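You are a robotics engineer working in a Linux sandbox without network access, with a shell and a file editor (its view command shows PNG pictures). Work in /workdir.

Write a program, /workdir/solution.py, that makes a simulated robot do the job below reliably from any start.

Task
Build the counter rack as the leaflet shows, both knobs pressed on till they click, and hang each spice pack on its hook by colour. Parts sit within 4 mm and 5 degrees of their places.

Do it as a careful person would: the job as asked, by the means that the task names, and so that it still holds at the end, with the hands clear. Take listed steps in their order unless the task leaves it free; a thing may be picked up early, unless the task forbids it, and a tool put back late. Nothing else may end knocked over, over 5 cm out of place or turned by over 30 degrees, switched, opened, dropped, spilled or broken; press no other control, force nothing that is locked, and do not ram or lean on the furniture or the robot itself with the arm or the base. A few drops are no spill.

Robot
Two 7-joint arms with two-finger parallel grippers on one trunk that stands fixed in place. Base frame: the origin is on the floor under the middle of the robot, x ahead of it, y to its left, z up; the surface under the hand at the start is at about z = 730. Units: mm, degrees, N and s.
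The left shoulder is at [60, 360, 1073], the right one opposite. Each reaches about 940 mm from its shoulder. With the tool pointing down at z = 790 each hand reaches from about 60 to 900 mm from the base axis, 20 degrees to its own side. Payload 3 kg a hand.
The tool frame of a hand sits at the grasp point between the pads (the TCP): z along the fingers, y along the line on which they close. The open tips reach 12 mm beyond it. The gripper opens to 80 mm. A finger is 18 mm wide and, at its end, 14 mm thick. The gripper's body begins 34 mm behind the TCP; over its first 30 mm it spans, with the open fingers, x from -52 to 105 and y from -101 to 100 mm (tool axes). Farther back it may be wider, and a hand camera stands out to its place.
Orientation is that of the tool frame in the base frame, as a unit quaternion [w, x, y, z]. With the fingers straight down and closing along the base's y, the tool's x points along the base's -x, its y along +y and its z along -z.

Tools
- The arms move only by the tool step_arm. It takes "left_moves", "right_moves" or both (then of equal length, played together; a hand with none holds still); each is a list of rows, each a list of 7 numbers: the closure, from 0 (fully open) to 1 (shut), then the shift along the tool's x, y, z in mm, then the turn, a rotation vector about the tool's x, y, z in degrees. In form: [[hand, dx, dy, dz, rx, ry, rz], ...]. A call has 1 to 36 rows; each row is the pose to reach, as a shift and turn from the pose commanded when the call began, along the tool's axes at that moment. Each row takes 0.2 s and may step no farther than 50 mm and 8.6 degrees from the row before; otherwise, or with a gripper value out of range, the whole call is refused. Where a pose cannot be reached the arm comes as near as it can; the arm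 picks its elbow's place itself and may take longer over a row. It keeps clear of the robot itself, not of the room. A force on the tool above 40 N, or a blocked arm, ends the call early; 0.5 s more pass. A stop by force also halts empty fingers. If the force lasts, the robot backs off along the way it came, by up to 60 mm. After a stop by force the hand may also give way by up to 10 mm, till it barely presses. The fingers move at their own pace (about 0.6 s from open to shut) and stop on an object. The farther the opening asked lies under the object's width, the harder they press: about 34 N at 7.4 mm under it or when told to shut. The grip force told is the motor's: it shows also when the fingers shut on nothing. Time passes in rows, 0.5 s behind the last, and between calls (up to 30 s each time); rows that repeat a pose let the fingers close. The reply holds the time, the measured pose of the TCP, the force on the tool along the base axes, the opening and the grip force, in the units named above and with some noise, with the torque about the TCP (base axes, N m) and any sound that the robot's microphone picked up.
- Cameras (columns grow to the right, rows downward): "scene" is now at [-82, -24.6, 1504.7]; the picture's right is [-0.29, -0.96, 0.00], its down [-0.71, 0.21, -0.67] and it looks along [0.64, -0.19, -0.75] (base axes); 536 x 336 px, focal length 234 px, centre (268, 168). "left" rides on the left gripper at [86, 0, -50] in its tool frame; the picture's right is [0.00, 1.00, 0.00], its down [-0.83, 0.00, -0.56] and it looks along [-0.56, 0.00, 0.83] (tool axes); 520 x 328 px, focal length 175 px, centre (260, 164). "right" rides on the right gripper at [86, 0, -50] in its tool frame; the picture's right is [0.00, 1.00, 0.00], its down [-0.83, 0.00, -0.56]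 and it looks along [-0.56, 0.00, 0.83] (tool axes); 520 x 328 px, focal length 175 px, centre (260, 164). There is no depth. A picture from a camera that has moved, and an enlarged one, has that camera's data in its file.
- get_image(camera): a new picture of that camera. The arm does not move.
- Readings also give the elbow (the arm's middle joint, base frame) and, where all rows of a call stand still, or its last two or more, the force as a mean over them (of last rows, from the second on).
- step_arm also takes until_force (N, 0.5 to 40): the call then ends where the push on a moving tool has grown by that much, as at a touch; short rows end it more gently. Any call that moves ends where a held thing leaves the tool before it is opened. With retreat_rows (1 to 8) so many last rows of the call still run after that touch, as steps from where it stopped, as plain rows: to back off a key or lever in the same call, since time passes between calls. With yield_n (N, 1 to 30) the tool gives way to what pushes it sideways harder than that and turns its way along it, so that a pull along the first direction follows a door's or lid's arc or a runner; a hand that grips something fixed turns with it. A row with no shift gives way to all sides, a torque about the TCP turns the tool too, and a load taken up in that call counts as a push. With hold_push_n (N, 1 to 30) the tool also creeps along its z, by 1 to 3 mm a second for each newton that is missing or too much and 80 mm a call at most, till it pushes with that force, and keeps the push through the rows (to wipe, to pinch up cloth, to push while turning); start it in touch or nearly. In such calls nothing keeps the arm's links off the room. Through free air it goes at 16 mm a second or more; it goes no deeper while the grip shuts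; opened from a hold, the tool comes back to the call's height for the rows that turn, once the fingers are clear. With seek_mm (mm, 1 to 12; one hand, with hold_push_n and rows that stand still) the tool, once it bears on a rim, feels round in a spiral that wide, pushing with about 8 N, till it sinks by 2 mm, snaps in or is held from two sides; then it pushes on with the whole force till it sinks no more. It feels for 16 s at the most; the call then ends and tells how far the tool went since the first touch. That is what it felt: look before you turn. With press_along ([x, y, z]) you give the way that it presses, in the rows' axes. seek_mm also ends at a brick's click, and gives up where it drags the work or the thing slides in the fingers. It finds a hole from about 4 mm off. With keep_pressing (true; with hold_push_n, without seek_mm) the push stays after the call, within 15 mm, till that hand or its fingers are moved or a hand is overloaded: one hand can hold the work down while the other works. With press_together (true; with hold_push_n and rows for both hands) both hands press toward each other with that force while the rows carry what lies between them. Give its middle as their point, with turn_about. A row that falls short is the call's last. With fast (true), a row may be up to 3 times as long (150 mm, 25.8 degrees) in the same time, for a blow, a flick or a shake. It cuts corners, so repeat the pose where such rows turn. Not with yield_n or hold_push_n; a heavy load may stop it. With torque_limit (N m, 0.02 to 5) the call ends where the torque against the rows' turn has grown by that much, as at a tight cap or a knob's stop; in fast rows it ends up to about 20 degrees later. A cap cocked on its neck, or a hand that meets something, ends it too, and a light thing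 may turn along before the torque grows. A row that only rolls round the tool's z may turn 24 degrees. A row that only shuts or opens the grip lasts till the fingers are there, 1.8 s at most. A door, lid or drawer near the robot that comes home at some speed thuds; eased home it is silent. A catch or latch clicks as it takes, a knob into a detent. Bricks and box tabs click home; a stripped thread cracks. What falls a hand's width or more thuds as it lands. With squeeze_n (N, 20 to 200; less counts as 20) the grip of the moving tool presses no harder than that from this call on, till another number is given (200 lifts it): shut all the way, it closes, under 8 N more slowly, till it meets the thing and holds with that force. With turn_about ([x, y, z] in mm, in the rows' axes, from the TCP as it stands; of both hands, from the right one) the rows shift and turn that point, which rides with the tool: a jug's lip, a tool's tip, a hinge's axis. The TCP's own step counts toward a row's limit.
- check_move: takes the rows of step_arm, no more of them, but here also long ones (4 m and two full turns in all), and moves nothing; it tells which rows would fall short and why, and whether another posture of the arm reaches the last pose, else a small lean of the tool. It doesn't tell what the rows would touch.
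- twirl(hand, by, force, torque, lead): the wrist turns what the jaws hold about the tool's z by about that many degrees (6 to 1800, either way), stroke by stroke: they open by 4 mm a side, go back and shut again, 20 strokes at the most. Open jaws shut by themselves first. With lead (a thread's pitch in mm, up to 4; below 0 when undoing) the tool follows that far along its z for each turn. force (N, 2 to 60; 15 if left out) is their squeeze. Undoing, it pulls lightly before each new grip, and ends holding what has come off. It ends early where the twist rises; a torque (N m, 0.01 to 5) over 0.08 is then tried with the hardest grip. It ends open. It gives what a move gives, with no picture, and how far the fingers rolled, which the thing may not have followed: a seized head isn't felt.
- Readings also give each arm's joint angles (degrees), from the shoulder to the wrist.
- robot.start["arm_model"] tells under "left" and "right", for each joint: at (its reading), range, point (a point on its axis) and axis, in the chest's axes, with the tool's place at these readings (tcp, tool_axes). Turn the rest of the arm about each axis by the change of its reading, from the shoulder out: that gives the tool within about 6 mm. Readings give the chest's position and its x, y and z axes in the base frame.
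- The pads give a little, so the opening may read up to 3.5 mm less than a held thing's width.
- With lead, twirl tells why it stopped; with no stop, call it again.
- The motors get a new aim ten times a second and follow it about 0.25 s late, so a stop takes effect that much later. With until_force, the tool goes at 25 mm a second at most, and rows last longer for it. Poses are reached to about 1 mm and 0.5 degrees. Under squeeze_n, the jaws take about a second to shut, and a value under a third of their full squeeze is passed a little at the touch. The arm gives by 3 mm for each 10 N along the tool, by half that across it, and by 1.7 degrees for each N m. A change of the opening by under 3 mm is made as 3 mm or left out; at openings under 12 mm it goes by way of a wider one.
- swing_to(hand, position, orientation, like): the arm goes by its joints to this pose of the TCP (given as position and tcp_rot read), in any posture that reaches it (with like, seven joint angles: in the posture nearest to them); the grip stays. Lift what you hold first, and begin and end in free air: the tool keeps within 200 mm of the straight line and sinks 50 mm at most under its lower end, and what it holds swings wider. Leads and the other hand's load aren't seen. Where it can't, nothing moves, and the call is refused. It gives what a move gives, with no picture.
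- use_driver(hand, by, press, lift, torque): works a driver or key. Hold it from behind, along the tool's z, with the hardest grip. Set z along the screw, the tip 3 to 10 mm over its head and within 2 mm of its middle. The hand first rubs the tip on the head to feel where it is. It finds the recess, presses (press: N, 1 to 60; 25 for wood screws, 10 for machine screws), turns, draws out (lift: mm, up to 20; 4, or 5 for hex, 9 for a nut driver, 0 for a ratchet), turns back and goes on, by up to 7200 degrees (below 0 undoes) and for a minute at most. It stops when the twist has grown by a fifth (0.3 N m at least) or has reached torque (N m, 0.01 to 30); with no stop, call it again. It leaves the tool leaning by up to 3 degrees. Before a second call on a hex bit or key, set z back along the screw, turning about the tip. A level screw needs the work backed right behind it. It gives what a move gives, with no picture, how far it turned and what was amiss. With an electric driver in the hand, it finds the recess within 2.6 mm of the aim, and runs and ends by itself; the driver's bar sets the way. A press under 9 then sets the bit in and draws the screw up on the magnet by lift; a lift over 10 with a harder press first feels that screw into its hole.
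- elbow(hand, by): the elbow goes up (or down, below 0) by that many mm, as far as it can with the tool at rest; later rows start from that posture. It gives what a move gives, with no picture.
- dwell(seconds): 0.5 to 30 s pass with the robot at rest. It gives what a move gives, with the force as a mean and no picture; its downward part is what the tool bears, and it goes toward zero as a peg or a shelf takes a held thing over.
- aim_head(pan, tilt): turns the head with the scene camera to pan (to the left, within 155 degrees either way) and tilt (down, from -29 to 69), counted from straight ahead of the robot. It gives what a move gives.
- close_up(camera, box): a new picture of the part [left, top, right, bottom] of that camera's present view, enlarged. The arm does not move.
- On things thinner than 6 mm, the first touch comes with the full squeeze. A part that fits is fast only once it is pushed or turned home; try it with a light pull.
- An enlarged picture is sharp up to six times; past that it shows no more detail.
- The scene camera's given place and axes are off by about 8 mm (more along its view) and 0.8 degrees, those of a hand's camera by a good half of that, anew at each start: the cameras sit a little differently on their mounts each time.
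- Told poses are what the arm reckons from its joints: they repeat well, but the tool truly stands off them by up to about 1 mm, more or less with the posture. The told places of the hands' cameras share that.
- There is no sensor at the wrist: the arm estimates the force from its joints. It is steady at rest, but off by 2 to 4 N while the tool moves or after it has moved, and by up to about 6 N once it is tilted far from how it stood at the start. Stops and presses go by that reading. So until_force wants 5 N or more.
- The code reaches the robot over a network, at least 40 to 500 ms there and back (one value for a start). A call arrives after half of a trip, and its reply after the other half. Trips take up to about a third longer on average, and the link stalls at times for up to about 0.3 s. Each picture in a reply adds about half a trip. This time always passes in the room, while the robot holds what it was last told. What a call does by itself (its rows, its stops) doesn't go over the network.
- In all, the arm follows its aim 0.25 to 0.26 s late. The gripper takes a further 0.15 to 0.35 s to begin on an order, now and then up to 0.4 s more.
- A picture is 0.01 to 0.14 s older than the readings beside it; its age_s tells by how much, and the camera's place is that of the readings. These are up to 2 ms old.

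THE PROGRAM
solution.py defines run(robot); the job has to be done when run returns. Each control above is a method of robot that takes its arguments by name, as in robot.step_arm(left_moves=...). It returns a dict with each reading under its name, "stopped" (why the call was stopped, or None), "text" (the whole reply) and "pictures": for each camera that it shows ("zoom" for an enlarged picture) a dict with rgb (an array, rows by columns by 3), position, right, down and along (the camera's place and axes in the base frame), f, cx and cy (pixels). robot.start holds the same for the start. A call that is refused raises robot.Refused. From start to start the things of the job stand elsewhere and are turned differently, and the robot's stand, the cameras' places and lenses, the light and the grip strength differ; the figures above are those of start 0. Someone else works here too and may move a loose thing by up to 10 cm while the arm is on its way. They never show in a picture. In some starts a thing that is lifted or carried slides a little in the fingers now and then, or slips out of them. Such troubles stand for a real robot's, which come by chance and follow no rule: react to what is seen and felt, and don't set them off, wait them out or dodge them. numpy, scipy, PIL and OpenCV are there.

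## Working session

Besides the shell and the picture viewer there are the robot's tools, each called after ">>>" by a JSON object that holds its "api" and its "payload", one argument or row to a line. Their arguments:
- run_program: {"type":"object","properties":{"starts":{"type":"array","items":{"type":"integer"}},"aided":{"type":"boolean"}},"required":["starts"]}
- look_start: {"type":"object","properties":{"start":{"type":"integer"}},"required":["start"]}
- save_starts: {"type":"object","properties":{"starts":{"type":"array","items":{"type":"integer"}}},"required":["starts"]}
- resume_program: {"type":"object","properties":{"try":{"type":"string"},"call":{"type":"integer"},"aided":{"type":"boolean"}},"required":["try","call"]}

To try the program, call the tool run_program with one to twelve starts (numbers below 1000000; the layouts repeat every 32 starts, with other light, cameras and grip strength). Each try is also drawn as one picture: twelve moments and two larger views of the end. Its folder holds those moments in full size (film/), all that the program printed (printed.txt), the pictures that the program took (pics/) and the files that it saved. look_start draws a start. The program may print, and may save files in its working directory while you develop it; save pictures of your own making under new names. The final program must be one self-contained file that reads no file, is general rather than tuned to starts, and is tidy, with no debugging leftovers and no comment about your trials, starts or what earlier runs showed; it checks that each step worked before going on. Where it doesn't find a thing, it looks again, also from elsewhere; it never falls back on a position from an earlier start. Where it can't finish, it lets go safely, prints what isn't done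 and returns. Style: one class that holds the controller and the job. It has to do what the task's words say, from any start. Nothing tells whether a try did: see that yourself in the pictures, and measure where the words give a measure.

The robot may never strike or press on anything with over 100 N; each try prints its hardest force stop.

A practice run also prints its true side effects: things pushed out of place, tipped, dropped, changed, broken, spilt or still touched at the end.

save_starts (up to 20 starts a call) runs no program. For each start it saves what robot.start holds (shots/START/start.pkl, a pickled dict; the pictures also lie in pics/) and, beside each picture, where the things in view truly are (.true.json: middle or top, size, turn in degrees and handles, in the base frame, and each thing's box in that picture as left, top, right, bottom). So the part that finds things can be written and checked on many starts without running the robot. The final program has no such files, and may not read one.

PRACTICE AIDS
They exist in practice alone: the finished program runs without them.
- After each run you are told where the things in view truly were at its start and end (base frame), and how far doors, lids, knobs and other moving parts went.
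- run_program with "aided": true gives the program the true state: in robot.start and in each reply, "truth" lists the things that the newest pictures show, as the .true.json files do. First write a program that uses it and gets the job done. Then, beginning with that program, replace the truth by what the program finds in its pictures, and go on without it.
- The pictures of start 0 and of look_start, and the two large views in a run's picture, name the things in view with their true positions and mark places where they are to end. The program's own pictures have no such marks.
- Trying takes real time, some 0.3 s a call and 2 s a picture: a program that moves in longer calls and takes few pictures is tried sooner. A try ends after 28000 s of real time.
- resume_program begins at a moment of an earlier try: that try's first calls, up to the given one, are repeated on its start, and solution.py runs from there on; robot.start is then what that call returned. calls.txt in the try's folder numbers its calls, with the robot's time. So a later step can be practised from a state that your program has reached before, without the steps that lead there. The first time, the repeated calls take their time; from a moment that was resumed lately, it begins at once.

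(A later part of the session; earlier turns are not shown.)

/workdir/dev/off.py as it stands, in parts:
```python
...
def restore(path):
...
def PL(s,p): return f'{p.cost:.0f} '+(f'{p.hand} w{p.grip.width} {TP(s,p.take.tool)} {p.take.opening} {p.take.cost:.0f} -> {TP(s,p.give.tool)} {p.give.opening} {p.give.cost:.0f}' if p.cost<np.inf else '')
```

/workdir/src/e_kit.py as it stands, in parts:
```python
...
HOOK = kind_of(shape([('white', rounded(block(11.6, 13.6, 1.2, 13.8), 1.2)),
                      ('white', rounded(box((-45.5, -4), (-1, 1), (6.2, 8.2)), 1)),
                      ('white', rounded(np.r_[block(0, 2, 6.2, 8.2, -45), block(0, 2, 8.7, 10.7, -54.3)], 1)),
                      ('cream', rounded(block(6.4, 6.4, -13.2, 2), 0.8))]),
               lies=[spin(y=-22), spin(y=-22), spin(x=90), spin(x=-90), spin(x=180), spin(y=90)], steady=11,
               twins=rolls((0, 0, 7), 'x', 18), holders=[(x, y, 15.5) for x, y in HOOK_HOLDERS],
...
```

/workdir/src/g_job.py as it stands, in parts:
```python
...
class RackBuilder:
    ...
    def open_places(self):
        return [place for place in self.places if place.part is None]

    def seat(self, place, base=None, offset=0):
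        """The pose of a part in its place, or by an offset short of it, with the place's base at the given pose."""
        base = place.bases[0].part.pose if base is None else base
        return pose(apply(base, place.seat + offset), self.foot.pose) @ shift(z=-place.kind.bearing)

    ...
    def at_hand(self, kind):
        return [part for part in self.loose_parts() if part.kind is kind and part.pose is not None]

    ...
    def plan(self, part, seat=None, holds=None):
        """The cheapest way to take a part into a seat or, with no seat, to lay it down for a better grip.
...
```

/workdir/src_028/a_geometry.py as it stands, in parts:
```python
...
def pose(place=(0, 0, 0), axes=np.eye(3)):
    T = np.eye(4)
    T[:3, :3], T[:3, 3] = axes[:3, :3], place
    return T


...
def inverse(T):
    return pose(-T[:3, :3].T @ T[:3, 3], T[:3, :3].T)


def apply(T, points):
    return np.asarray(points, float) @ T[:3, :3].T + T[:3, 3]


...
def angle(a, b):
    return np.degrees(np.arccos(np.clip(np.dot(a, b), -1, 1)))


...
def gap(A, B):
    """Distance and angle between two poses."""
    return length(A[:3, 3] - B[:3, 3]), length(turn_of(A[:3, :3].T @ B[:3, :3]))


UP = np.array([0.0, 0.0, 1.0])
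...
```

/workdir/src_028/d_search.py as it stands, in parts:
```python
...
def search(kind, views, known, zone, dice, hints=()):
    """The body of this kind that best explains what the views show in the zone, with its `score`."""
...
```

```bash
cd /workdir && for s in 23 27 30; do echo "== $s"; grep -n "TROUBLE\|thud\|left the" runs/032_start$s/log.txt | head -8; grep -B8 -A3 -m1 "slipped" runs/032_start$s/log.txt | cut -c1-220; done; cat src/a_geometry.py | sed -n 1,160p
```

```text
== 23
150:1500 c305     step_arm  stopped in row 13 (right hand): the held thing left the tool; the comm : thud [1.7, 0.7, 1.0] [ 23.7 -96.7 236.5] y90 l[-0.  0.]
152:1500 c305 TROUBLE RuntimeError('the part slipped out of the fingers')
185:1837 c400 TROUBLE RuntimeError('the part is not to be found')
211:2135 c482 TROUBLE RuntimeError('the part is not to be found')
235:2406 c557 TROUBLE RuntimeError('the part is not to be found')
257:2591 c633 TROUBLE RuntimeError('the part is not to be found')
284:2778 c710 TROUBLE RuntimeError('the part is not to be found')
312:3042 c795 TROUBLE RuntimeError('the part is not to be found')
1455 c297   search hook 0.67 [-50.3 426.6 13.1][-122.4 -33.  -0.8]
1455 c297 locate d046 hook
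1461 c297 plan seat 98 3.7s right w 14 [-44.6 435.   33.1] y-33 l[-7.  5.] 32 46 -> [ 23.6 -96.5 202. ] y90 l[ 0. -0.] 24 12
1475 c300   measure d047 0.85 [] 2 free [-0.6  0.1 -0.1  0.2 -1.   0.5] base 
1482 c303   grip 13.2 [2.4, 1.4, 7.3] [ 50.  66. -11.  56.   9.  66.  73.]
1500 c305   lose hook [ 23.6 -96.8 213.7][-0.2 0.1 -0.2]
1500 c305     step_arm  stopped in row 13 (right hand): the held thing left the tool; the comm : thud [1.7, 0.7, 1.0] [ 23.7 -96.7 236.5] y90 l[-0.  0.]
1500 c305     travel failed [-44.6 436.2  36.2] y-32 l[-7.  4.] [ 50.  66. -11.  56.   9.  66.  73.] -> [ 23.5 -96.6 239. ] y90 l[ 0. -0.] at [ 23.7 -96.7 236.5] y90 l[-0.  0.] [  3.  17.  -4. 111.   1.  53. -92.]
1500 c305 TROUBLE RuntimeError('the part slipped out of the fingers')
1504 c308     swing [  2.  12.  -4. 107.   1.  61. -92.] -> [ -1.  12.  -0. 107.  -0.  61. -91.]
1504 c308 ===== review
1536 c317   measure d048 0.93 [] 4 free [-0.5  0.5  0.2 -0.7 -1.3 -0.4] base [-0.3  0.2  0.1  0.   0.   0. ]
== 27
77: 739 c126     step_arm  stopped in row 8 (right hand): the held thing left the tool; the comma  [-1.9, 1.0, 0.5] [-152.9   -1.3  145.4] y90 l[15.  0.]
79: 739 c126 TROUBLE RuntimeError('the part slipped out of the fingers')
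157:1421 c291     step_arm  stopped in row 19 (right hand): the held thing left the tool; the comm : thud [-1.6, -1.8, -2.1] [ 82.2 243.6 214.5] y24 l[ 9. 13.]
159:1421 c291 TROUBLE RuntimeError('the part slipped out of the fingers')
210:1877 c417 TROUBLE RuntimeError('the part is not to be found')
237:2215 c504 TROUBLE RuntimeError('the part is not to be found')
266:2513 c589 TROUBLE RuntimeError('the part is not to be found')
295:2747 c679 TROUBLE RuntimeError('the part is not to be found')
 715 c119   search rail 0.84 [-152.7  0.6  23.7][-0.  0.2 0.1]
 715 c119 locate d017 rail
 715 c119 plan seat 43 0.5s right w 28 [-152.7   -0.8   21. ] y90 l[15.  0.] 46 25 -> [ 27.5  -1.4 177.3] y90 l[15. -0.] 38 18
 725 c122   measure d018 0.88 [] 2 free [-0.1 -0.4 -0.1 -0.2 -0.3 -0. ] base 
 732 c125   grip 27.8 [-1.7, 0.8, 0.1] [ -11.   22.   24.  152.   48.    8. -127.]
 739 c126   lose rail [-152.9  0.1 148. ][ 0.1 -0. -0.2]
 739 c126     step_arm  stopped in row 8 (right hand): the held thing left the tool; the comma  [-1.9, 1.0, 0.5] [-152.9   -1.3  145.4] y90 l[15.  0.]
 739 c126     travel failed [-152.8   -1.2   20.7] y90 l[15.  0.] [ -11.   22.   24.  152.   48.    8. -127.] -> [ 27.5  -1.4 230.3] y90 l[15. -0.] at [-152.9   -1.3  145.4] y90 l[15.  0.] [  -8.   -5.   19.  157.   34. 
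 739 c126 TROUBLE RuntimeError('the part slipped out of the fingers')
 744 c129     swing [ -10.  -27.   14.  150.   25.   58. -101.] -> [  6. -26.  -1. 151.  18.  55. -95.]
 744 c129 ===== review
 780 c138   measure d019 0.88 [] 4 free [-0.3  0.2  0.3  0.   0.1 -0.2] base [-0.4  0.3  0.2  0.  -0.  -0. ]
== 30
143:1538 c283     step_arm  stopped in row 5 (right hand): the held thing left the tool; the comma : thud [0.5, 0.5, 0.3] [ 61.8  15.6 230. ] y-58 l[13.  5.]
145:1538 c283 TROUBLE RuntimeError('the part slipped out of the fingers')
194:1952 c413 TROUBLE RuntimeError('the part is not to be found')
213:2169 c468 TROUBLE RuntimeError('the hand cannot get at the part')
221:2245 c475 TROUBLE RuntimeError('the hand cannot get at the part')
230:2307 c484 TROUBLE RuntimeError('the hand cannot get at the part')
238:2353 c491 TROUBLE RuntimeError('the hand cannot get at the part')
246:2399 c499 TROUBLE RuntimeError('the hand cannot get at the part')
1495 c275   search hook 0.74 [110.4 287.8 12.8][162. -33. -1.]
1495 c275 locate d043 hook
1504 c275 plan seat 134 3.8s right w 14 [120.8 288.1  32.4] y79 l[-10.  12.] 32 55 -> [ 22.6 -35.9 202.1] y-90 l[15.  0.] 24 39
1517 c278   measure d044 0.89 [] 2 free [-0.2  0.  -0.  -0.7 -0.1  0.1] base 
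1524 c281   grip 12.9 [-2.2, 2.2, 8.3] [ 36.  53.  -2.  79.  -0.  64. -44.]
1538 c283   lose hook [ 61.  18.9 207.6][31.4 -2.7 -1.9]
1538 c283     step_arm  stopped in row 5 (right hand): the held thing left the tool; the comma : thud [0.5, 0.5, 0.3] [ 61.8  15.6 230. ] y-58 l[13.  5.]
1538 c283     travel failed [121.2 289.9  37.1] y79 l[-10.  12.] [ 36.  53.  -2.  79.  -0.  64. -44.] -> [ 22.8 -35.9 239.1] y-90 l[15.  0.] at [ 61.8  15.6 230. ] y-58 l[13.  5.] [ 31.   3. -24. 131.  18.  51.  53.]
1538 c283 TROUBLE RuntimeError('the part slipped out of the fingers')
1543 c286     swing [ 30.  -3. -24. 126.  14.  60.  57.] -> [ 13.  -3.  -7. 126.  14.  60.  57.]
1543 c286 ===== review
1550 c288     swing [-18. -29. -34. 143. -18.  63.  15.] -> [-55. -24.   0. 144.   0.  60.   0.]
"""Builds the counter rack from its kit and hangs the spice packs on it.

Every part has a small solid model. The hand cameras find the parts by colour and fit the models to
the edges that they see: on the board, in the fingers and on the rack. Each part is fetched, measured
in the grip, put in and looked at again; one that slips or sits wrongly is found and fetched anew.

Poses are 4 x 4 matrices, in mm and degrees. The rack's frame lies on the work board under the middle
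of the foot, with x toward the back, y to the left and z up. A part in its place has the same axes.
"""
from collections import Counter
from contextlib import suppress
from itertools import product
from types import SimpleNamespace as Bag

import cv2
import numpy as np
from scipy.spatial import ConvexHull, cKDTree
from scipy.spatial.transform import Rotation


# ---------------------------------------------------------------- poses

def turn(vector):
    return cv2.Rodrigues(np.radians(np.asarray(vector, float)))[0]


def turn_of(matrix):
    return np.degrees(cv2.Rodrigues(np.ascontiguousarray(matrix[:3, :3]))[0].ravel())


def pose(place=(0, 0, 0), axes=np.eye(3)):
    T = np.eye(4)
    T[:3, :3], T[:3, 3] = axes[:3, :3], place
    return T


def shift(x=0, y=0, z=0):
    return pose((x, y, z))


def spin(x=0, y=0, z=0):
    return pose(axes=turn((x, y, z)))


def nudge(six):
    return pose(six[:3], turn(six[3:]))


def about(point, rotation):
    return pose(point) @ rotation @ pose(np.negative(point))


def inverse(T):
    return pose(-T[:3, :3].T @ T[:3, 3], T[:3, :3].T)


def apply(T, points):
    return np.asarray(points, float) @ T[:3, :3].T + T[:3, 3]


def length(v):
    return np.linalg.norm(v, axis=-1)


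def unit(v):
    return v / np.maximum(length(v), 1e-9)[..., None]


def angle(a, b):
    return np.degrees(np.arccos(np.clip(np.dot(a, b), -1, 1)))


def bearing(v):
    return np.degrees(np.arctan2(v[1], v[0]))


def wrap(degrees):
    return (degrees + 180) % 360 - 180


def swing(a, b):
    """The smallest turn that takes direction a to direction b."""
    return unit(np.cross(a, b)) * angle(a, b)


def gap(A, B):
    """Distance and angle between two poses."""
    return length(A[:3, 3] - B[:3, 3]), length(turn_of(A[:3, :3].T @ B[:3, :3]))


UP = np.array([0.0, 0.0, 1.0])
DOWN = spin(y=180)


def lean_and_yaw(tool):
    """A tool's attitude as a lean from straight down after a turn about the vertical."""
    lean = swing(-UP, tool[:3, 2])
    return lean, bearing(turn(-lean) @ -tool[:3, 0])


# ---------------------------------------------------------------- arms

def arm_from(start, hand):
    model = start['arm_model'][hand]
    chest = pose(start['chest position'], np.array(start['chest axes']).T)
    limits = np.array(model['range'], float)
    return Bag(at=np.array(model['at']), low=limits[:, 0], high=limits[:, 1],
               points=apply(chest, model['point']), axes=unit(np.array(model['axis']) @ chest[:3, :3].T),
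               tool=tool_in(start, hand), side=np.sign(model['axis'][0][2]))


def tool_in(reply, hand):
    w, x, y, z = reply[hand + '_tcp_rot']
    return pose(reply[hand + '_position'], Rotation.from_quat([x, y, z, w]).as_matrix())


def chain(arm, joints):
    """The tool's pose, and a point and the axis of each joint, at these joint angles."""
    R, t, points, axes = np.eye(3), np.zeros(3), [], []
    for point, axis, change in zip(arm.points, arm.axes, joints - arm.at):
        points.append(R @ point + t)
        axes.append(R @ axis)
        R = R @ turn(axis * change)
        t = points[-1] - R @ point
    return pose(t, R) @ arm.tool, np.array(points), np.array(axes)


def solve(arm, goal, joints, margin=0):
    """Joint angles near the given ones, and by a margin inside their ranges, that reach the goal; else None."""
    joints, low, high = np.array(joints, float), arm.low + margin, arm.high - margin
    ease, middle = np.array([1, 1, 0.35, 1, 1, 1, 1]), (low[6] + high[6]) / 2
    for _ in range(25):
        tool, points, axes = chain(arm, joints)
        error = np.r_[(goal[:3, 3] - tool[:3, 3]) / 300, np.radians(turn_of(goal[:3, :3] @ tool[:3, :3].T))]
        if length(error) < 0.003:
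            joints[6] = middle + wrap(joints[6] - middle)
            return joints if low[6] < joints[6] < high[6] and joints[3] > 38 else None
        J = np.r_[np.cross(axes, tool[:3, 3] - points).T / 300, axes.T] * ease
        step = np.degrees(ease * (J.T @ np.linalg.solve(J @ J.T + 1e-3 * np.eye(6), error)))
        joints += step / max(1, np.abs(step).max() / 30)
        joints[:6] = np.clip(joints, low, high)[:6]
    return None


def posture(arm, goal, margin=3):
    """Joint angles, elbow up and clear of the limits and of the other arm, that reach the goal; else None."""
    wrist = apply(goal, [0, 0, -200])
    if length(wrist[:2] - arm.points[0, :2] * (1, -1)) < 320:
        return None
    heading = bearing(wrist - arm.points[0])
    roll = heading - lean_and_yaw(goal)[1]
    return solve(arm, goal, [arm.side * heading, 5, 0, 125, 0, 55, arm.side * roll], margin)


def unwound(arm, joints):
    """The usual posture for the tool pose that these joint angles give; the arm drifts off it as it works."""
    usual = posture(arm, chain(arm, joints)[0], margin=-17)
    return joints if usual is None else np.r_[usual[:6], joints[6] + wrap(usual[6] - joints[6])]
```

```bash
cd /workdir && grep -l "slipped" runs/02[5-9]*/log.txt runs/03*/log.txt | while read f; do echo "== $f"; grep -B3 "slipped" $f | grep -v "measure\|^--" | cut -c1-200 | grep "lose\|step_arm"; done
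```

```text
== runs/026_start0/log.txt
 715 c177   lose knob [-155.1 254.8  74.8][108.4  1.4 -0.2]
 715 c177     step_arm  stopped in row 6 (right hand): the held thing left the tool; the comma  [-1.4, -0.3, 0.8] [-155.2  255.2   92.3] y108 l[-1. -1.]
1197 c348   lose hook [-21.6 406.2 104.8][-24.8 -23.1 -0.2]
1197 c348     step_arm  stopped in row 6 (right hand): the held thing left the tool; the comma  [0.4, 1.4, 0.3] [-29.7 410.  116.8] y155 l[-10. -21.]
== runs/026_start15/log.txt
 634 c148   lose rail [-43.9 38.8 208.5][ 1.7 -0.2 0.3]
 634 c148     step_arm  stopped in row 15 (right hand): the held thing left the tool; the comm : thud [-2.9, 1.6, 1.1] [-43.1  10.9 208.1] y92 l[-15.  -1.]
 981 c247   lose knob [-71.7 270.1 223.8][87.3 -3.3 -0.8]
 981 c247     step_arm  stopped in row 20 (right hand): the held thing left the tool; the comm : thud [-0.6, 1.7, 0.4] [-72.1 267.  240.9] y87 l[18. -2.]
== runs/028_start68/log.txt
 967 c295   lose hook [ 23.1 -96. 196.1][-0.1 -0.1 0. ]
 967 c295     step_arm  stopped in row 1 (right hand): the held thing left the tool; the comma  [-1.4, 0.9, -0.5] [ 23.2 -95.8 219.8] y-90 l[-2.  2.]
== runs/028_start73/log.txt
 440 c121   lose rail [-153.   0.2 137.1][-0.2 -0.2 -0.2]
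 440 c121     step_arm  stopped in row 8 (right hand): the held thing left the tool; the comma  [0.5, -1.5, -1.2] [-153.    -1.2  134.4] y90 l[15. -0.]
1227 c370   lose turmeric [-44.2 32.4 74.9][0.4 0.6 0.1]
1227 c370     step_arm  stopped in row 2 (right hand): the held thing left the tool; the comma  [0.3, -0.1, -0.2] [-42.9  13.6 200.4] y90 l[-1.  0.]
1357 c401   lose turmeric [-137.9 221.8 141.6][-97.5 29.3  9.6]
1357 c401     step_arm  stopped in row 4 (right hand): the held thing left the tool; the comma : thud [0.4, -0.6, 0.3] [-147.5  209.9  188.6] y74 l[-46.   3.]
1465 c422   lose turmeric [-106.8 297.3 205.2][-2.3 58.8 83.7]
1465 c422     step_arm  stopped in row 20 (right hand): the held thing left the tool; the comm : thud [-0.6, -1.7, -0.9] [-107.6  212.1  219.1] y-73 l[ 45. -21.]
== runs/028_start78/log.txt
 488 c129   lose rail [-100.4 -12.7  75.9][-176.7  0.1  -0.1]
 488 c129     step_arm  stopped in row 5 (right hand): the held thing left the tool; the comma  [-1.4, -0.2, -1.2] [-102.2   17.3   76. ] y-87 l[ 0. -0.]
 879 c241   lose hook [-40.2 200.2 158.4][-147.8  -3.3  0. ]
 879 c241     step_arm  stopped in row 10 (right hand): the held thing left the tool; the comm : thud [1.0, 1.0, -1.3] [-43.3 207.4 179. ] y123 l[-27. -13.]
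1699 c438   lose hook [-199.6 193.4  62.7][-179.  -0.4 -89.4]
1699 c438     step_arm  stopped in row 4 (right hand): the held thing left the tool; the comma  [0.0, -1.8, -0.2] [-199.3  182.3   77.9] y91 l[14.  1.]
2017 c528   lose pepper [ -60.5 -173.6 219.3][ 0.1 -0.2 0.1]
2017 c528     step_arm  stopped in row 17 (right hand): the held thing left the tool; the comm : thud [1.0, -0.4, 0.1] [ -60.9 -192.9  344.2] y90 l[ 0. -0.]
2125 c564   lose pepper [ -66.5 -246.2 128.9][-0.1 -0.2 88. ]
2125 c564     step_arm  stopped in row 7 (right hand): the held thing left the tool; the comma  [-0.3, -1.5, 1.4] [ -66.7 -370.4  152.3] y90 l[43. -0.]
== runs/029_start78/log.txt
 556 c123   lose rail [-98.8 -12.5 72.4][-176.7  -0.3  0.3]
 556 c123     step_arm  stopped in row 4 (right hand): the held thing left the tool; the comma  [0.3, 1.2, -0.2] [-100.6   17.5   72.3] y-87 l[-0.  0.]
 654 c156   lose rail [-98. -11.7 72.5][-176.9  0.5  -0.1]
 654 c156     step_arm  stopped in row 4 (right hand): the held thing left the tool; the comma  [-0.7, 1.3, 1.2] [-99.6  18.3  72.6] y-87 l[ 0. -0.]
== runs/032_start22/log.txt
2217 c459   lose sign [ 107. -158.8 121.7][0.6 0.4 0.2]
2217 c459     step_arm  stopped in row 8 (right hand): the held thing left the tool; the comma  [0.6, 0.6, -0.8] [ 108.2 -244.   175.4] y91 l[0. 0.]
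== runs/032_start23/log.txt
1500 c305   lose hook [ 23.6 -96.8 213.7][-0.2 0.1 -0.2]
1500 c305     step_arm  stopped in row 13 (right hand): the held thing left the tool; the comm : thud [1.7, 0.7, 1.0] [ 23.7 -96.7 236.5] y90 l[-0.  0.]
== runs/032_start27/log.txt
 739 c126   lose rail [-152.9  0.1 148. ][ 0.1 -0. -0.2]
 739 c126     step_arm  stopped in row 8 (right hand): the held thing left the tool; the comma  [-1.9, 1.0, 0.5] [-152.9   -1.3  145.4] y90 l[15.  0.]
1421 c291   lose hook [ 75.9 244.5 201. ][-155.4  -7.8 -13.8]
1421 c291     step_arm  stopped in row 19 (right hand): the held thing left the tool; the comm : thud [-1.6, -1.8, -2.1] [ 82.2 243.6 214.5] y24 l[ 9. 13.]
== runs/032_start30/log.txt
1538 c283   lose hook [ 61.  18.9 207.6][31.4 -2.7 -1.9]
1538 c283     step_arm  stopped in row 5 (right hand): the held thing left the tool; the comma : thud [0.5, 0.5, 0.3] [ 61.8  15.6 230. ] y-58 l[13.  5.]
```

```bash
cd /workdir && for f in runs/028*/log.txt runs/029*/log.txt runs/03*/log.txt; do awk -v f=$f '/=====/{st=$4" "$5} /plan seat/ && st ~ /hook/ {print f, st, $5, $7, $8, $9}' $f; done | awk '{k=$6" "$7; c[k]++; if ($7!=16) print} END{for (k in c) print k, c[k]}'; for s in 23 30 27; do echo == $s; grep "measure.*hand\|=====" runs/032_start$s/log.txt | head -48 | cut -c1-110 | awk '/=====/{print; n=0; next} n++<1'; done
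```

```text
runs/028_start65/log.txt hook 2 157 right w 14
runs/028_start65/log.txt hook 3 86 right w 14
runs/028_start66/log.txt hook 1 168 right w 14
runs/028_start66/log.txt hook 2 62 right w 14
runs/028_start66/log.txt hook 3 71 right w 14
runs/028_start66/log.txt hook 1 inf   
runs/028_start66/log.txt hook 1 inf   
runs/028_start66/log.txt hook 1 inf   
runs/028_start68/log.txt hook 1 167 right w 14
runs/028_start68/log.txt hook 2 81 right w 14
runs/028_start68/log.txt hook 3 79 right w 14
runs/028_start68/log.txt hook 4 86 right w 14
runs/028_start68/log.txt hook 4 65 right w 14
runs/028_start72/log.txt hook 2 77 right w 14
runs/028_start72/log.txt hook 4 inf   
runs/028_start72/log.txt hook 4 194 right w 14
runs/028_start72/log.txt hook 4 209 right w 14
runs/028_start73/log.txt hook 1 152 right w 14
runs/028_start73/log.txt hook 3 73 right w 14
runs/028_start73/log.txt hook 4 70 right w 14
runs/028_start76/log.txt hook 1 164 right w 14
runs/028_start76/log.txt hook 2 88 right w 14
runs/028_start76/log.txt hook 3 97 right w 14
runs/028_start76/log.txt hook 4 71 right w 14
runs/028_start78/log.txt hook 1 131 right w 14
runs/028_start78/log.txt hook 1 103 right w 14
runs/028_start78/log.txt hook 3 69 right w 14
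runs/028_start78/log.txt hook 4 inf   
runs/028_start78/log.txt hook 4 inf   
runs/028_start78/log.txt hook 4 inf   
runs/028_start78/log.txt hook 4 inf   
runs/028_start78/log.txt hook 4 inf   
runs/028_start78/log.txt hook 4 inf   
runs/028_start78/log.txt hook 4 inf   
runs/028_start78/log.txt hook 4 inf   
runs/028_start78/log.txt hook 4 73 right w 14
runs/028_start81/log.txt hook 1 169 right w 14
runs/028_start81/log.txt hook 3 inf   
runs/028_start81/log.txt hook 3 66 right w 14
runs/028_start81/log.txt hook 4 211 right w 14
runs/029_start36/log.txt hook 1 165 right w 14
runs/029_start36/log.txt hook 2 83 right w 14
runs/029_start36/log.txt hook 3 78 right w 14
runs/029_start45/log.txt hook 1 169 right w 14
runs/029_start45/log.txt hook 3 97 right w 14
runs/029_start45/log.txt hook 4 72 right w 14
runs/029_start46/log.txt hook 1 131 right w 14
runs/029_start46/log.txt hook 2 105 right w 14
runs/029_start46/log.txt hook 3 66 right w 14
runs/029_start46/log.txt hook 4 68 right w 14
runs/029_start51/log.txt hook 1 89 right w 14
runs/029_start51/log.txt hook 2 64 right w 14
runs/029_start51/log.txt hook 3 81 right w 14
runs/029_start66/log.txt hook 1 167 right w 14
runs/029_start66/log.txt hook 2 64 right w 14
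runs/029_start66/log.txt hook 3 71 right w 14
runs/029_start72/log.txt hook 2 77 right w 14
runs/029_start72/log.txt hook 4 inf   
runs/029_start72/log.txt hook 4 inf   
runs/029_start78/log.txt hook 1 123 right w 14
runs/029_start78/log.txt hook 2 104 right w 14
runs/029_start78/log.txt hook 3 66 right w 14
runs/029_start78/log.txt hook 4 70 right w 14
runs/029_start79/log.txt hook 1 172 right w 14
runs/031_start101/log.txt hook 1 138 right w 14
runs/031_start101/log.txt hook 4 216 right w 14
runs/031_start102/log.txt hook 1 165 right w 14
runs/031_start102/log.txt hook 3 66 right w 14
runs/031_start102/log.txt hook 4 81 right w 14
runs/031_start103/log.txt hook 1 168 right w 14
runs/031_start103/log.txt hook 3 83 right w 14
runs/031_start106/log.txt hook 2 78 right w 14
runs/031_start106/log.txt hook 3 68 right w 14
runs/031_start106/log.txt hook 4 inf   
runs/031_start106/log.txt hook 4 inf   
runs/031_start106/log.txt hook 4 74 right w 14
runs/031_start107/log.txt hook 1 161 right w 14
runs/031_start107/log.txt hook 4 75 right w 14
runs/031_start108/log.txt hook 1 163 right w 14
runs/031_start108/log.txt hook 2 93 right w 14
runs/031_start108/log.txt hook 3 97 right w 14
runs/031_start108/log.txt hook 4 71 right w 14
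runs/031_start112/log.txt hook 1 167 right w 14
runs/031_start112/log.txt hook 4 71 right w 14
runs/031_start114/log.txt hook 3 111 right w 14
runs/031_start114/log.txt hook 4 71 right w 14
runs/031_start115/log.txt hook 1 86 right w 14
runs/031_start115/log.txt hook 2 63 right w 14
runs/031_start115/log.txt hook 3 78 right w 14
runs/031_start79/log.txt hook 1 171 right w 14
runs/031_start96/log.txt hook 1 170 right w 14
runs/031_start96/log.txt hook 2 95 right w 14
runs/031_start96/log.txt hook 3 93 right w 14
runs/031_start99/log.txt hook 1 87 right w 14
runs/031_start99/log.txt hook 3 63 right w 14
runs/031_start99/log.txt hook 4 71 right w 14
runs/032_start20/log.txt hook 1 215 right w 14
runs/032_start20/log.txt hook 2 89 right w 14
runs/032_start20/log.txt hook 4 66 right w 14
runs/032_start21/log.txt hook 1 162 right w 14
runs/032_start21/log.txt hook 4 inf   
runs/032_start21/log.txt hook 4 74 right w 14
runs/032_start22/log.txt hook 1 140 right w 14
runs/032_start22/log.txt hook 3 77 right w 14
runs/032_start23/log.txt hook 1 102 right w 14
runs/032_start23/log.txt hook 3 68 right w 14
runs/032_start23/log.txt hook 4 98 right w 14
runs/032_start24/log.txt hook 1 104 right w 14
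runs/032_start24/log.txt hook 3 69 right w 14
runs/032_start24/log.txt hook 4 71 right w 14
runs/032_start25/log.txt hook 1 166 right w 14
runs/032_start25/log.txt hook 2 147 right w 14
runs/032_start25/log.txt hook 3 72 right w 14
runs/032_start25/log.txt hook 4 71 right w 14
runs/032_start26/log.txt hook 1 164 right w 14
runs/032_start26/log.txt hook 2 108 right w 14
runs/032_start26/log.txt hook 4 79 right w 14
runs/032_start28/log.txt hook 1 156 right w 14
runs/032_start28/log.txt hook 3 88 right w 14
runs/032_start29/log.txt hook 1 103 right w 14
runs/032_start29/log.txt hook 3 70 right w 14
runs/032_start30/log.txt hook 1 165 right w 14
runs/032_start30/log.txt hook 3 134 right w 14
runs/032_start30/log.txt hook 4 inf   
runs/032_start30/log.txt hook 4 inf   
runs/032_start30/log.txt hook 4 inf   
runs/032_start30/log.txt hook 4 inf   
runs/032_start30/log.txt hook 4 inf   
runs/032_start30/log.txt hook 4 inf   
runs/032_start30/log.txt hook 4 inf   
runs/032_start30/log.txt hook 4 inf   
runs/032_start30/log.txt hook 4 inf   
runs/032_start30/log.txt hook 4 inf   
runs/032_start30/log.txt hook 4 inf   
runs/032_start30/log.txt hook 4 inf   
runs/032_start30/log.txt hook 4 inf   
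runs/032_start30/log.txt hook 4 inf   
runs/032_start30/log.txt hook 4 inf   
runs/032_start31/log.txt hook 1 167 right w 14
runs/032_start31/log.txt hook 3 70 right w 14
runs/032_start31/log.txt hook 4 68 right w 14
w 16 55
  33
w 14 108
== 23
  83 c35 ===== draw_out_sign
 622 c66 ===== left post
 691 c85   measure d008 0.90 [90, 85, 78] 2 hand [-0.4  0.3 -0.2  0.1 -0.5 -0. ] base [-0.9  0.1 -0.2  0.1 -0.
 732 c99 ===== right post
 793 c115   measure d013 0.91 [91, 90, 77] 2 hand [-0.4  0.3 -0.1 -0.   0.5  0. ] base [-0.1 -0.2 -0.7 -0.   0
 840 c126 ===== rail
 890 c142   measure d018 0.89 [87, 89, 88] 2 hand [ 0.5  0.1  0.  -0.1  0.2  0.2] base [ 0.1 -0.8  0.7  0.2 -0
 929 c150 ===== left knob
1004 c163   measure d023 0.86 [85, 85, 46] 2 hand [-0.   0.1 -0.7  0.1  0.2  0.2] base [ 0.5 -0.3  0.   0.1  0
1046 c176 ===== right knob
1117 c191   measure d028 0.89 [87, 87, 89] 2 hand [ 1.   0.2 -0.7 -0.2  0.1  0.2] base [-0.2 -0.1  0.1  0.4  0
1165 c202 ===== hook 1
1227 c217   measure d033 0.89 [88, 88, 89] 2 hand [ 1.   0.1  3.3 -0.  -4.9  0.3] base [-0.4  0.1  0.5  0.   0
1259 c232 ===== hook 2
1315 c248   measure d038 0.88 [88, 88, 88] 2 hand [ 0.5  0.1 -0.5 -0.6  0.2  0.2] base [-0.1  0.3 -0.1 -0.1 -0
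1350 c263 ===== hook 3
1403 c279   measure d043 0.88 [87, 88, 86] 2 hand [ 0.1  0.2 -0.1  0.9  0.7  0.2] base [-0.9 -0.3  1.1 -0.1 -0
1442 c292 ===== hook 4
1504 c308 ===== review
1540 c317 ===== hook 4
1842 c402 ===== hook 4
2140 c484 ===== hook 4
2410 c559 ===== hook 4
2594 c635 ===== hook 4
2783 c712 ===== hook 4
3045 c797 ===== hook 4
3290 c871 ===== hook 4
3538 c953 ===== hook 4
3752 c1037 ===== hook 4
4007 c1124 ===== hook 4
4235 c1199 ===== hook 4
4490 c1280 ===== hook 4
4699 c1349 ===== hook 4
4933 c1428 ===== hook 4
== 30
  75 c30 ===== draw_out_sign
 602 c62 ===== draw_out_knob
 737 c82 ===== left post
 795 c99   measure d010 0.89 [89, 86, 77] 2 hand [-3.2  0.4  1.2  0.2  0.6 -0. ] base [ 0.1  0.  -0.3  0.1 -0.
 849 c112 ===== right post
 901 c127   measure d015 0.90 [90, 90, 77] 2 hand [-0.3  0.1 -0.3  0.2  0.4 -0.1] base [-0.4  0.3  0.1  0.1  0
 944 c137 ===== rail
1025 c152   measure d020 0.86 [86, 86, 86] 2 hand [-0.1  0.1 -1.2  0.4 -0.2  0.2] base [-0.4 -0.2  0.8 -0.1  0
1059 c160 ===== left knob
1122 c175   measure d025 0.93 [92, 93, 93] 2 hand [ 0.5  0.1 -0.1  0.2 -1.3 -0.4] base [ 1.3  0.2 -0.6  0.   0
1161 c184 ===== right knob
1235 c201   measure d030 0.86 [86, 86, 84] 2 hand [ 1.2  0.2  0.6  0.1 -0.3 -0.4] base [-0.1  0.6 -0.5  0.3  0
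1283 c212 ===== hook 1
1329 c225   measure d035 0.88 [88, 87, 84] 1 hand [ 0.1  0.1  0.4 -0.3 -0.2  0.3] base [ 0.2  0.6 -1.3  0.  -0
1354 c236 ===== hook 2
1429 c256   measure d040 0.89 [88, 89, 89] 2 hand [-0.7  0.   2.9 -0.4  2.   0.1] base [ 0.2  0.2  0.3  0.1 -0
1473 c269 ===== hook 3
1543 c286 ===== review
1572 c295 ===== hook 3
1647 c315   measure d052 0.86 [86, 86, 75] 2 hand [ 0.5  0.1  0.3  0.  -1.2 -0.1] base [-0.   0.3  0.   0.1 -0
1687 c330 ===== hook 4
1956 c415 ===== hook 4
2189 c470 ===== hook 4
2269 c477 ===== hook 4
2325 c486 ===== hook 4
2367 c493 ===== hook 4
2415 c501 ===== hook 4
2462 c508 ===== hook 4
2513 c516 ===== hook 4
2554 c523 ===== hook 4
2594 c532 ===== hook 4
2631 c539 ===== hook 4
2676 c547 ===== hook 4
2716 c554 ===== hook 4
2765 c562 ===== hook 4
2801 c569 ===== hook 4
== 27
  69 c32 ===== draw_out_sign
 472 c63 ===== left post
 545 c77   measure d008 0.88 [88, 85, 86] 2 hand [ 0.1  0.3  2.   0.4 -2.7 -0.4] base [-0.   0.4 -0.5  0.1 -0.
 599 c90 ===== right post
 655 c105   measure d014 0.89 [88, 89, 78] 2 hand [-0.7  0.3  0.1  0.3  0.4 -0.2] base [-0.3  0.2 -0.4  0.   0
 699 c114 ===== rail
 744 c129 ===== review
 781 c138 ===== rail
 875 c158   measure d024 0.86 [86, 86, 86] 2 hand [-0.4  0.2  0.3 -0.2  0.  -0.3] base [-0.7  0.1  0.  -0.   0
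 911 c166 ===== left knob
 987 c180   measure d029 0.90 [86, 90, 88] 2 hand [-0.5  0.   1.  -0.9  0.2 -0. ] base [ 0.2  0.1 -1.  -0.1  0
1036 c193 ===== right knob
1135 c209   measure d034 0.88 [88, 88, 87] 2 hand [ 0.7  0.4 -0.6 -0.1 -3.6 -0. ] base [-0.2  0.7 -0.3 -0.1 -0
1184 c222 ===== hook 1
1240 c237   measure d039 0.83 [83, 83, 82] 2 hand [ 0.1  0.3  0.4  0.  -0.4  0.1] base [ 0.5 -0.2 -0.9 -0.   0
1267 c246 ===== hook 2
1334 c263   measure d044 0.90 [89, 89, 90] 2 hand [-1.   0.2  0.1 -0.  -0.8  0.3] base [ 0.5 -0.  -0.7  0.  -0
1377 c278 ===== hook 3
1427 c294 ===== review
1471 c305 ===== hook 3
1569 c328   measure d056 0.84 [84, 84, 84] 2 hand [-0.2  0.3 -0.6 -0.1 -0.4 -0.4] base [ 0.5 -0.  -0.7  0.  -0
1608 c343 ===== hook 4
1881 c419 ===== hook 4
2221 c506 ===== hook 4
2518 c591 ===== hook 4
2750 c681 ===== hook 4
3028 c768 ===== hook 4
3305 c849 ===== hook 4
3609 c945 ===== hook 4
3842 c1026 ===== hook 4
4102 c1108 ===== hook 4
4398 c1201 ===== hook 4
4717 c1302 ===== hook 4
4995 c1392 ===== hook 4
5319 c1487 ===== hook 4
5584 c1571 ===== hook 4
5831 c1649 ===== hook 4
```

```bash
cd /workdir/dev && export PYTHONWARNINGS=ignore && cat > t30.py <<'EOF'
from off import *
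import re
for S in (20,21,23,24,25,26,28,30,31):
    d=f'../runs/032_start{S}'
    for l in open(d+'/log.txt'):
        m=re.search(r'c(\d+) ===== (hook \d)',l)
        if not m or int(m[1])>330: continue
        s=restore(f'{d}/state_{m[1]}.pkl'); place=s.open_places()[0]; seat=s.seat(place)
        parts=s.at_hand(HOOK)
        if not parts: continue
        part=min(parts,key=lambda part: gap(part.pose, seat)[0] + 2 * angle(part.pose[:3, 2], UP) + 100 * part.tries)
        p=s.plan(part,seat,[g for g in HOOK.grips if g.width==16])
        print(S,m[2],apply(inverse(s.board.pose),part.pose[:3,3]).round(),PL(s,p))
EOF
python t30.py
```

```text
20 hook 1 [-16. 209.  15.] inf 
20 hook 1 [ 44. 310.  15.] 74 right w16 [ 53.4 313.3  30.1] y16 l[-8. 20.] 34 16 -> [ 19.6  96.3 197.7] y-180 l[ 0. -0.] 26 42
20 hook 2 [-146.  249.   15.] 85 right w16 [-154.9  249.9   30.2] y-180 l[ -5. -20.] 34 26 -> [ 19.6  32.3 197.6] y-180 l[ 0. -0.] 26 43
20 hook 3 [-38. 384.  15.] 76 right w16 [-29.2 381.1  27.3] y-28 l[ 3. 23.] 34 21 -> [ 19.7 -31.7 194.5] y-180 l[ 0. -0.] 26 45
20 hook 4 [-161.  376.   14.] 64 right w16 [-163.7  372.9   28.6] y-135 l[ 1. -1.] 34 10 -> [ 19.7 -95.7 194.4] y-180 l[ 0. -0.] 26 44
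21 hook 1 [-13. 208.  15.] 181 right w16 [-24.4 214.7  27.8] y144 l[-21. -36.] 34 77 -> [ 17.   96.3 197.1] y-180 l[  0. -15.] 26 89
21 hook 2 [-57. 282.  15.] 88 right w16 [-62.1 280.3  31.8] y177 l[ 6. -6.] 34 28 -> [ 19.6  32.3 197.5] y-180 l[ 0. -0.] 26 44
21 hook 3 [-145.  292.   14.] 70 right w16 [-152.3  287.8   26.4] y-153 l[ 11. -17.] 34 16 -> [ 19.7 -31.7 194.5] y-180 l[ 0. -0.] 26 44
21 hook 4 [-94. 372.  10.] inf 
21 hook 4 [-151.  201.   41.] 66 right w16 [-154.6  198.7   55.5] y180 l[8. 0.] 34 11 -> [ 19.7 -95.7 194.5] y-180 l[ 0. -0.] 26 44
23 hook 1 [-42. 221.  15.] inf 
23 hook 2 [  7. 282.  17.] 90 right w16 [  3.8 279.5  31. ] y-179 l[4. 1.] 34 37 -> [ 20.1  31.5 194. ] y-180 l[ 0. -0.] 26 43
23 hook 3 [-148.  292.   15.] 99 right w16 [-152.9  285.5   27.4] y53 l[ 17. -13.] 34 14 -> [ 20.1 -32.5 193.9] y0 l[ 0. -0.] 26 76
23 hook 4 [-51. 427.  14.] inf 
24 hook 1 [-18. 230.  16.] 112 right w16 [-10.6 236.6  30.8] y37 l[-16.  15.] 34 53 -> [ 19.7  95.7 197.7] y-180 l[-0. -0.] 26 43
24 hook 2 [ 37. 308.  14.] 73 right w16 [ 29.8 305.3  26.1] y-161 l[  5. -18.] 34 21 -> [ 19.6  31.7 194.8] y-180 l[-0. -0.] 26 42
24 hook 3 [-117.  297.   15.] 101 right w16 [-123.7  290.1   30.3] y-136 l[ 15. -15.] 34 42 -> [ 19.6 -32.3 197.8] y-180 l[-0. -0.] 26 43
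24 hook 4 [-126.  366.   15.] 73 right w16 [-123.   374.    26.9] y66 l[-20.   5.] 34 18 -> [ 19.5 -96.3 194.9] y-180 l[-0. -0.] 26 46
25 hook 1 [  8. 223.  16.] 187 right w16 [  0.1 226.2  31.9] y-173 l[ -3. -28.] 34 55 -> [ 14.5  95.8 196.6] y-180 l[  0. -30.] 26 116
25 hook 2 [-79. 237.  14.] inf 
25 hook 3 [-34. 301.  14.] 107 right w16 [-26.7 305.9  26.5] y47 l[-11.  20.] 22 50 -> [ 19.4 -32.2 195.1] y-180 l[ 0. -0.] 26 46
25 hook 4 [-66. 410.  15.] 97 right w16 [-71.  402.5  26.8] y49 l[ 19. -11.] 34 16 -> [ 19.3 -96.2 195.2] y-0 l[ 0. -0.] 26 71
26 hook 1 [  6. 224.  16.] 177 right w16 [ -1.4 226.4  32.6] y-175 l[ -3. -27.] 34 45 -> [ 14.4  95.7 196.6] y-180 l[ -0. -30.] 26 116
26 hook 2 [ 92. 304.  16.] inf 
26 hook 3 [-25. 342.  14.] 78 right w16 [-19.6 335.4  26.2] y-67 l[16. 17.] 34 25 -> [ 19.5 -32.3 194.8] y-180 l[-0. -0.] 26 43
26 hook 4 [-62. 398.  14.] 106 right w16 [-66.6 387.3  28.1] y-112 l[ 32. -12.] 34 45 -> [ 17.  -96.3 197.4] y-180 l[ -0. -15.] 26 45
28 hook 1 [  7. 223.  16.] 162 right w16 [  1.4 227.7  33.1] y-178 l[-15. -12.] 34 58 -> [ 17.3  95.8 197.3] y-180 l[  0. -15.] 26 89
28 hook 2 [-131.  327.   15.] 63 right w16 [-127.6  328.7   29.6] y25 l[-1.  3.] 34 9 -> [ 19.9  31.8 194.6] y-180 l[ 0. -0.] 26 44
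28 hook 3 [-10. 396.  14.] 215 left w16 [ -3.  405.8  28.5] y54 l[-29.  20.] 34 43 -> [ 17.4 -32.2 197.2] y-180 l[  0. -15.] 26 66
28 hook 4 [-111.  424.   16.] 85 right w16 [-116.1  433.6   25.8] y105 l[-30. -13.] 34 31 -> [ 20.  -96.2 194.5] y-180 l[ 0. -0.] 26 44
30 hook 1 [  8. 227.  16.] 212 right w16 [ -0.4 224.2  31.8] y173 l[ -0. -28.] 34 68 -> [ 14.9  96.1 195.9] y-180 l[ -0. -30.] 26 128
30 hook 2 [-22. 309.  14.] 72 right w16 [-18.3 306.8  28.4] y-34 l[1. 2.] 34 17 -> [ 19.5  32.1 194.3] y-180 l[-0. -0.] 26 45
30 hook 3 [111. 288.  14.] inf 
30 hook 3 [-16. 388.  13.] 67 right w16 [-13.8 395.9  25.7] y73 l[-19.   5.] 34 13 -> [ 19.1 -31.9 194.3] y-180 l[-0. -0.] 26 44
31 hook 1 [  8. 225.  16.] 188 right w16 [ -0.4 225.   32.8] y180 l[  0. -29.] 34 48 -> [ 13.5  95.8 196.4] y-180 l[  0. -30.] 26 123
31 hook 2 [-30. 291.  16.] 77 right w16 [-38.5 294.1  28. ] y163 l[-10. -21.] 34 23 -> [ 18.7  31.8 194.7] y-180 l[ 0. -0.] 26 45
31 hook 3 [ 51. 314.  15.] 73 right w16 [ 48.7 322.6  26.9] y110 l[-22.  -3.] 34 20 -> [ 18.9 -32.2 194.6] y-180 l[ 0. -0.] 26 43
31 hook 4 [-52. 399.  14.] 70 right w16 [-60.4 401.6  26.7] y163 l[ -7. -20.] 34 15 -> [ 19.1 -96.2 194.5] y-180 l[ 0. -0.] 26 45
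```

```bash
cd /workdir && cat > dev/t31.py <<'EOF'
import glob,re,numpy as np
for f in sorted(glob.glob('runs/02[6-9]*/log.txt')+glob.glob('runs/03*/log.txt')):
    out=[]; st=w=None
    for l in open(f):
        if '=====' in l: st=l.split('=====')[1].strip()
        m=re.search(r'plan \w+ \d+ .* w ([\d.]+)',l)
        if m: w=m[1][:3]
        m=re.search(r'measure \w+ ([\d.]+) .* hand \[([^\]]*)\]',l)
        if m and float(m[1])>.6:
            v=np.array(m[2].split(),float)
            if np.hypot(v[0],v[2])>2.6: out.append(f'{st.split()[-1] if "hook" not in st else "hook"+w}:{v[0]:.0f},{v[2]:.0f},{v[4]:.0f}')
        if 'slipped' in l and 'TROUBLE' in l: out.append(f'SLIP-{st.split()[-1] if "hook" not in st else "hook"+w}')
    if out: print(f[5:-8],' '.join(out))
EOF
python dev/t31.py
```

```text
026_start0 SLIP-knob SLIP-hook16
026_start15 SLIP-rail SLIP-knob
026_start3 pack:-3,-0,0 sign:-5,1,13
026_start5 hook16:3,-1,-1 hook14:4,-0,1
026_start6 hook14:-1,3,-2 pack:-1,3,2
027_start17 post:-3,0,-0
027_start47 post:3,-1,-0 pack:-2,-2,1
027_start7 hook14:-2,1,1 pack:-3,-1,0
028_start66 rail:-0,-4,1 sign:-2,2,27 sign:3,1,1
028_start68 SLIP-hook14 pack:0,3,2 pack:-2,5,3
028_start72 sign:-1,3,10
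028_start73 SLIP-rail SLIP-pack SLIP-pack SLIP-pack
028_start78 SLIP-rail SLIP-hook14 SLIP-hook14 SLIP-pack SLIP-pack
028_start81 post:-2,1,1
029_start45 hook14:0,3,1
029_start46 knob:2,-2,3
029_start78 SLIP-rail SLIP-rail
031_start103 post:-2,1,1 hook14:7,1,-20 pack:-3,2,3
031_start106 pack:-2,5,3
031_start107 knob:2,-2,2 hook16:2,-2,-2
031_start108 hook14:-2,6,9 pack:-2,-2,1 sign:-2,-2,2
031_start114 pack:-3,-0,0
031_start96 post:-3,1,1
032_start20 hook14:2,3,-1
032_start21 pack:-2,1,-0
032_start22 pack:0,4,4 SLIP-sign
032_start23 hook14:1,3,-5 SLIP-hook14
032_start24 hook14:2,2,-1
032_start25 pack:-1,3,1 pack:-0,3,2
032_start26 hook14:-6,0,16
032_start27 SLIP-rail SLIP-hook16
032_start29 post:1,4,-0
032_start30 post:-3,1,1 hook16:-1,3,2 SLIP-hook14
032_start31 pack:-2,-1,-1
```

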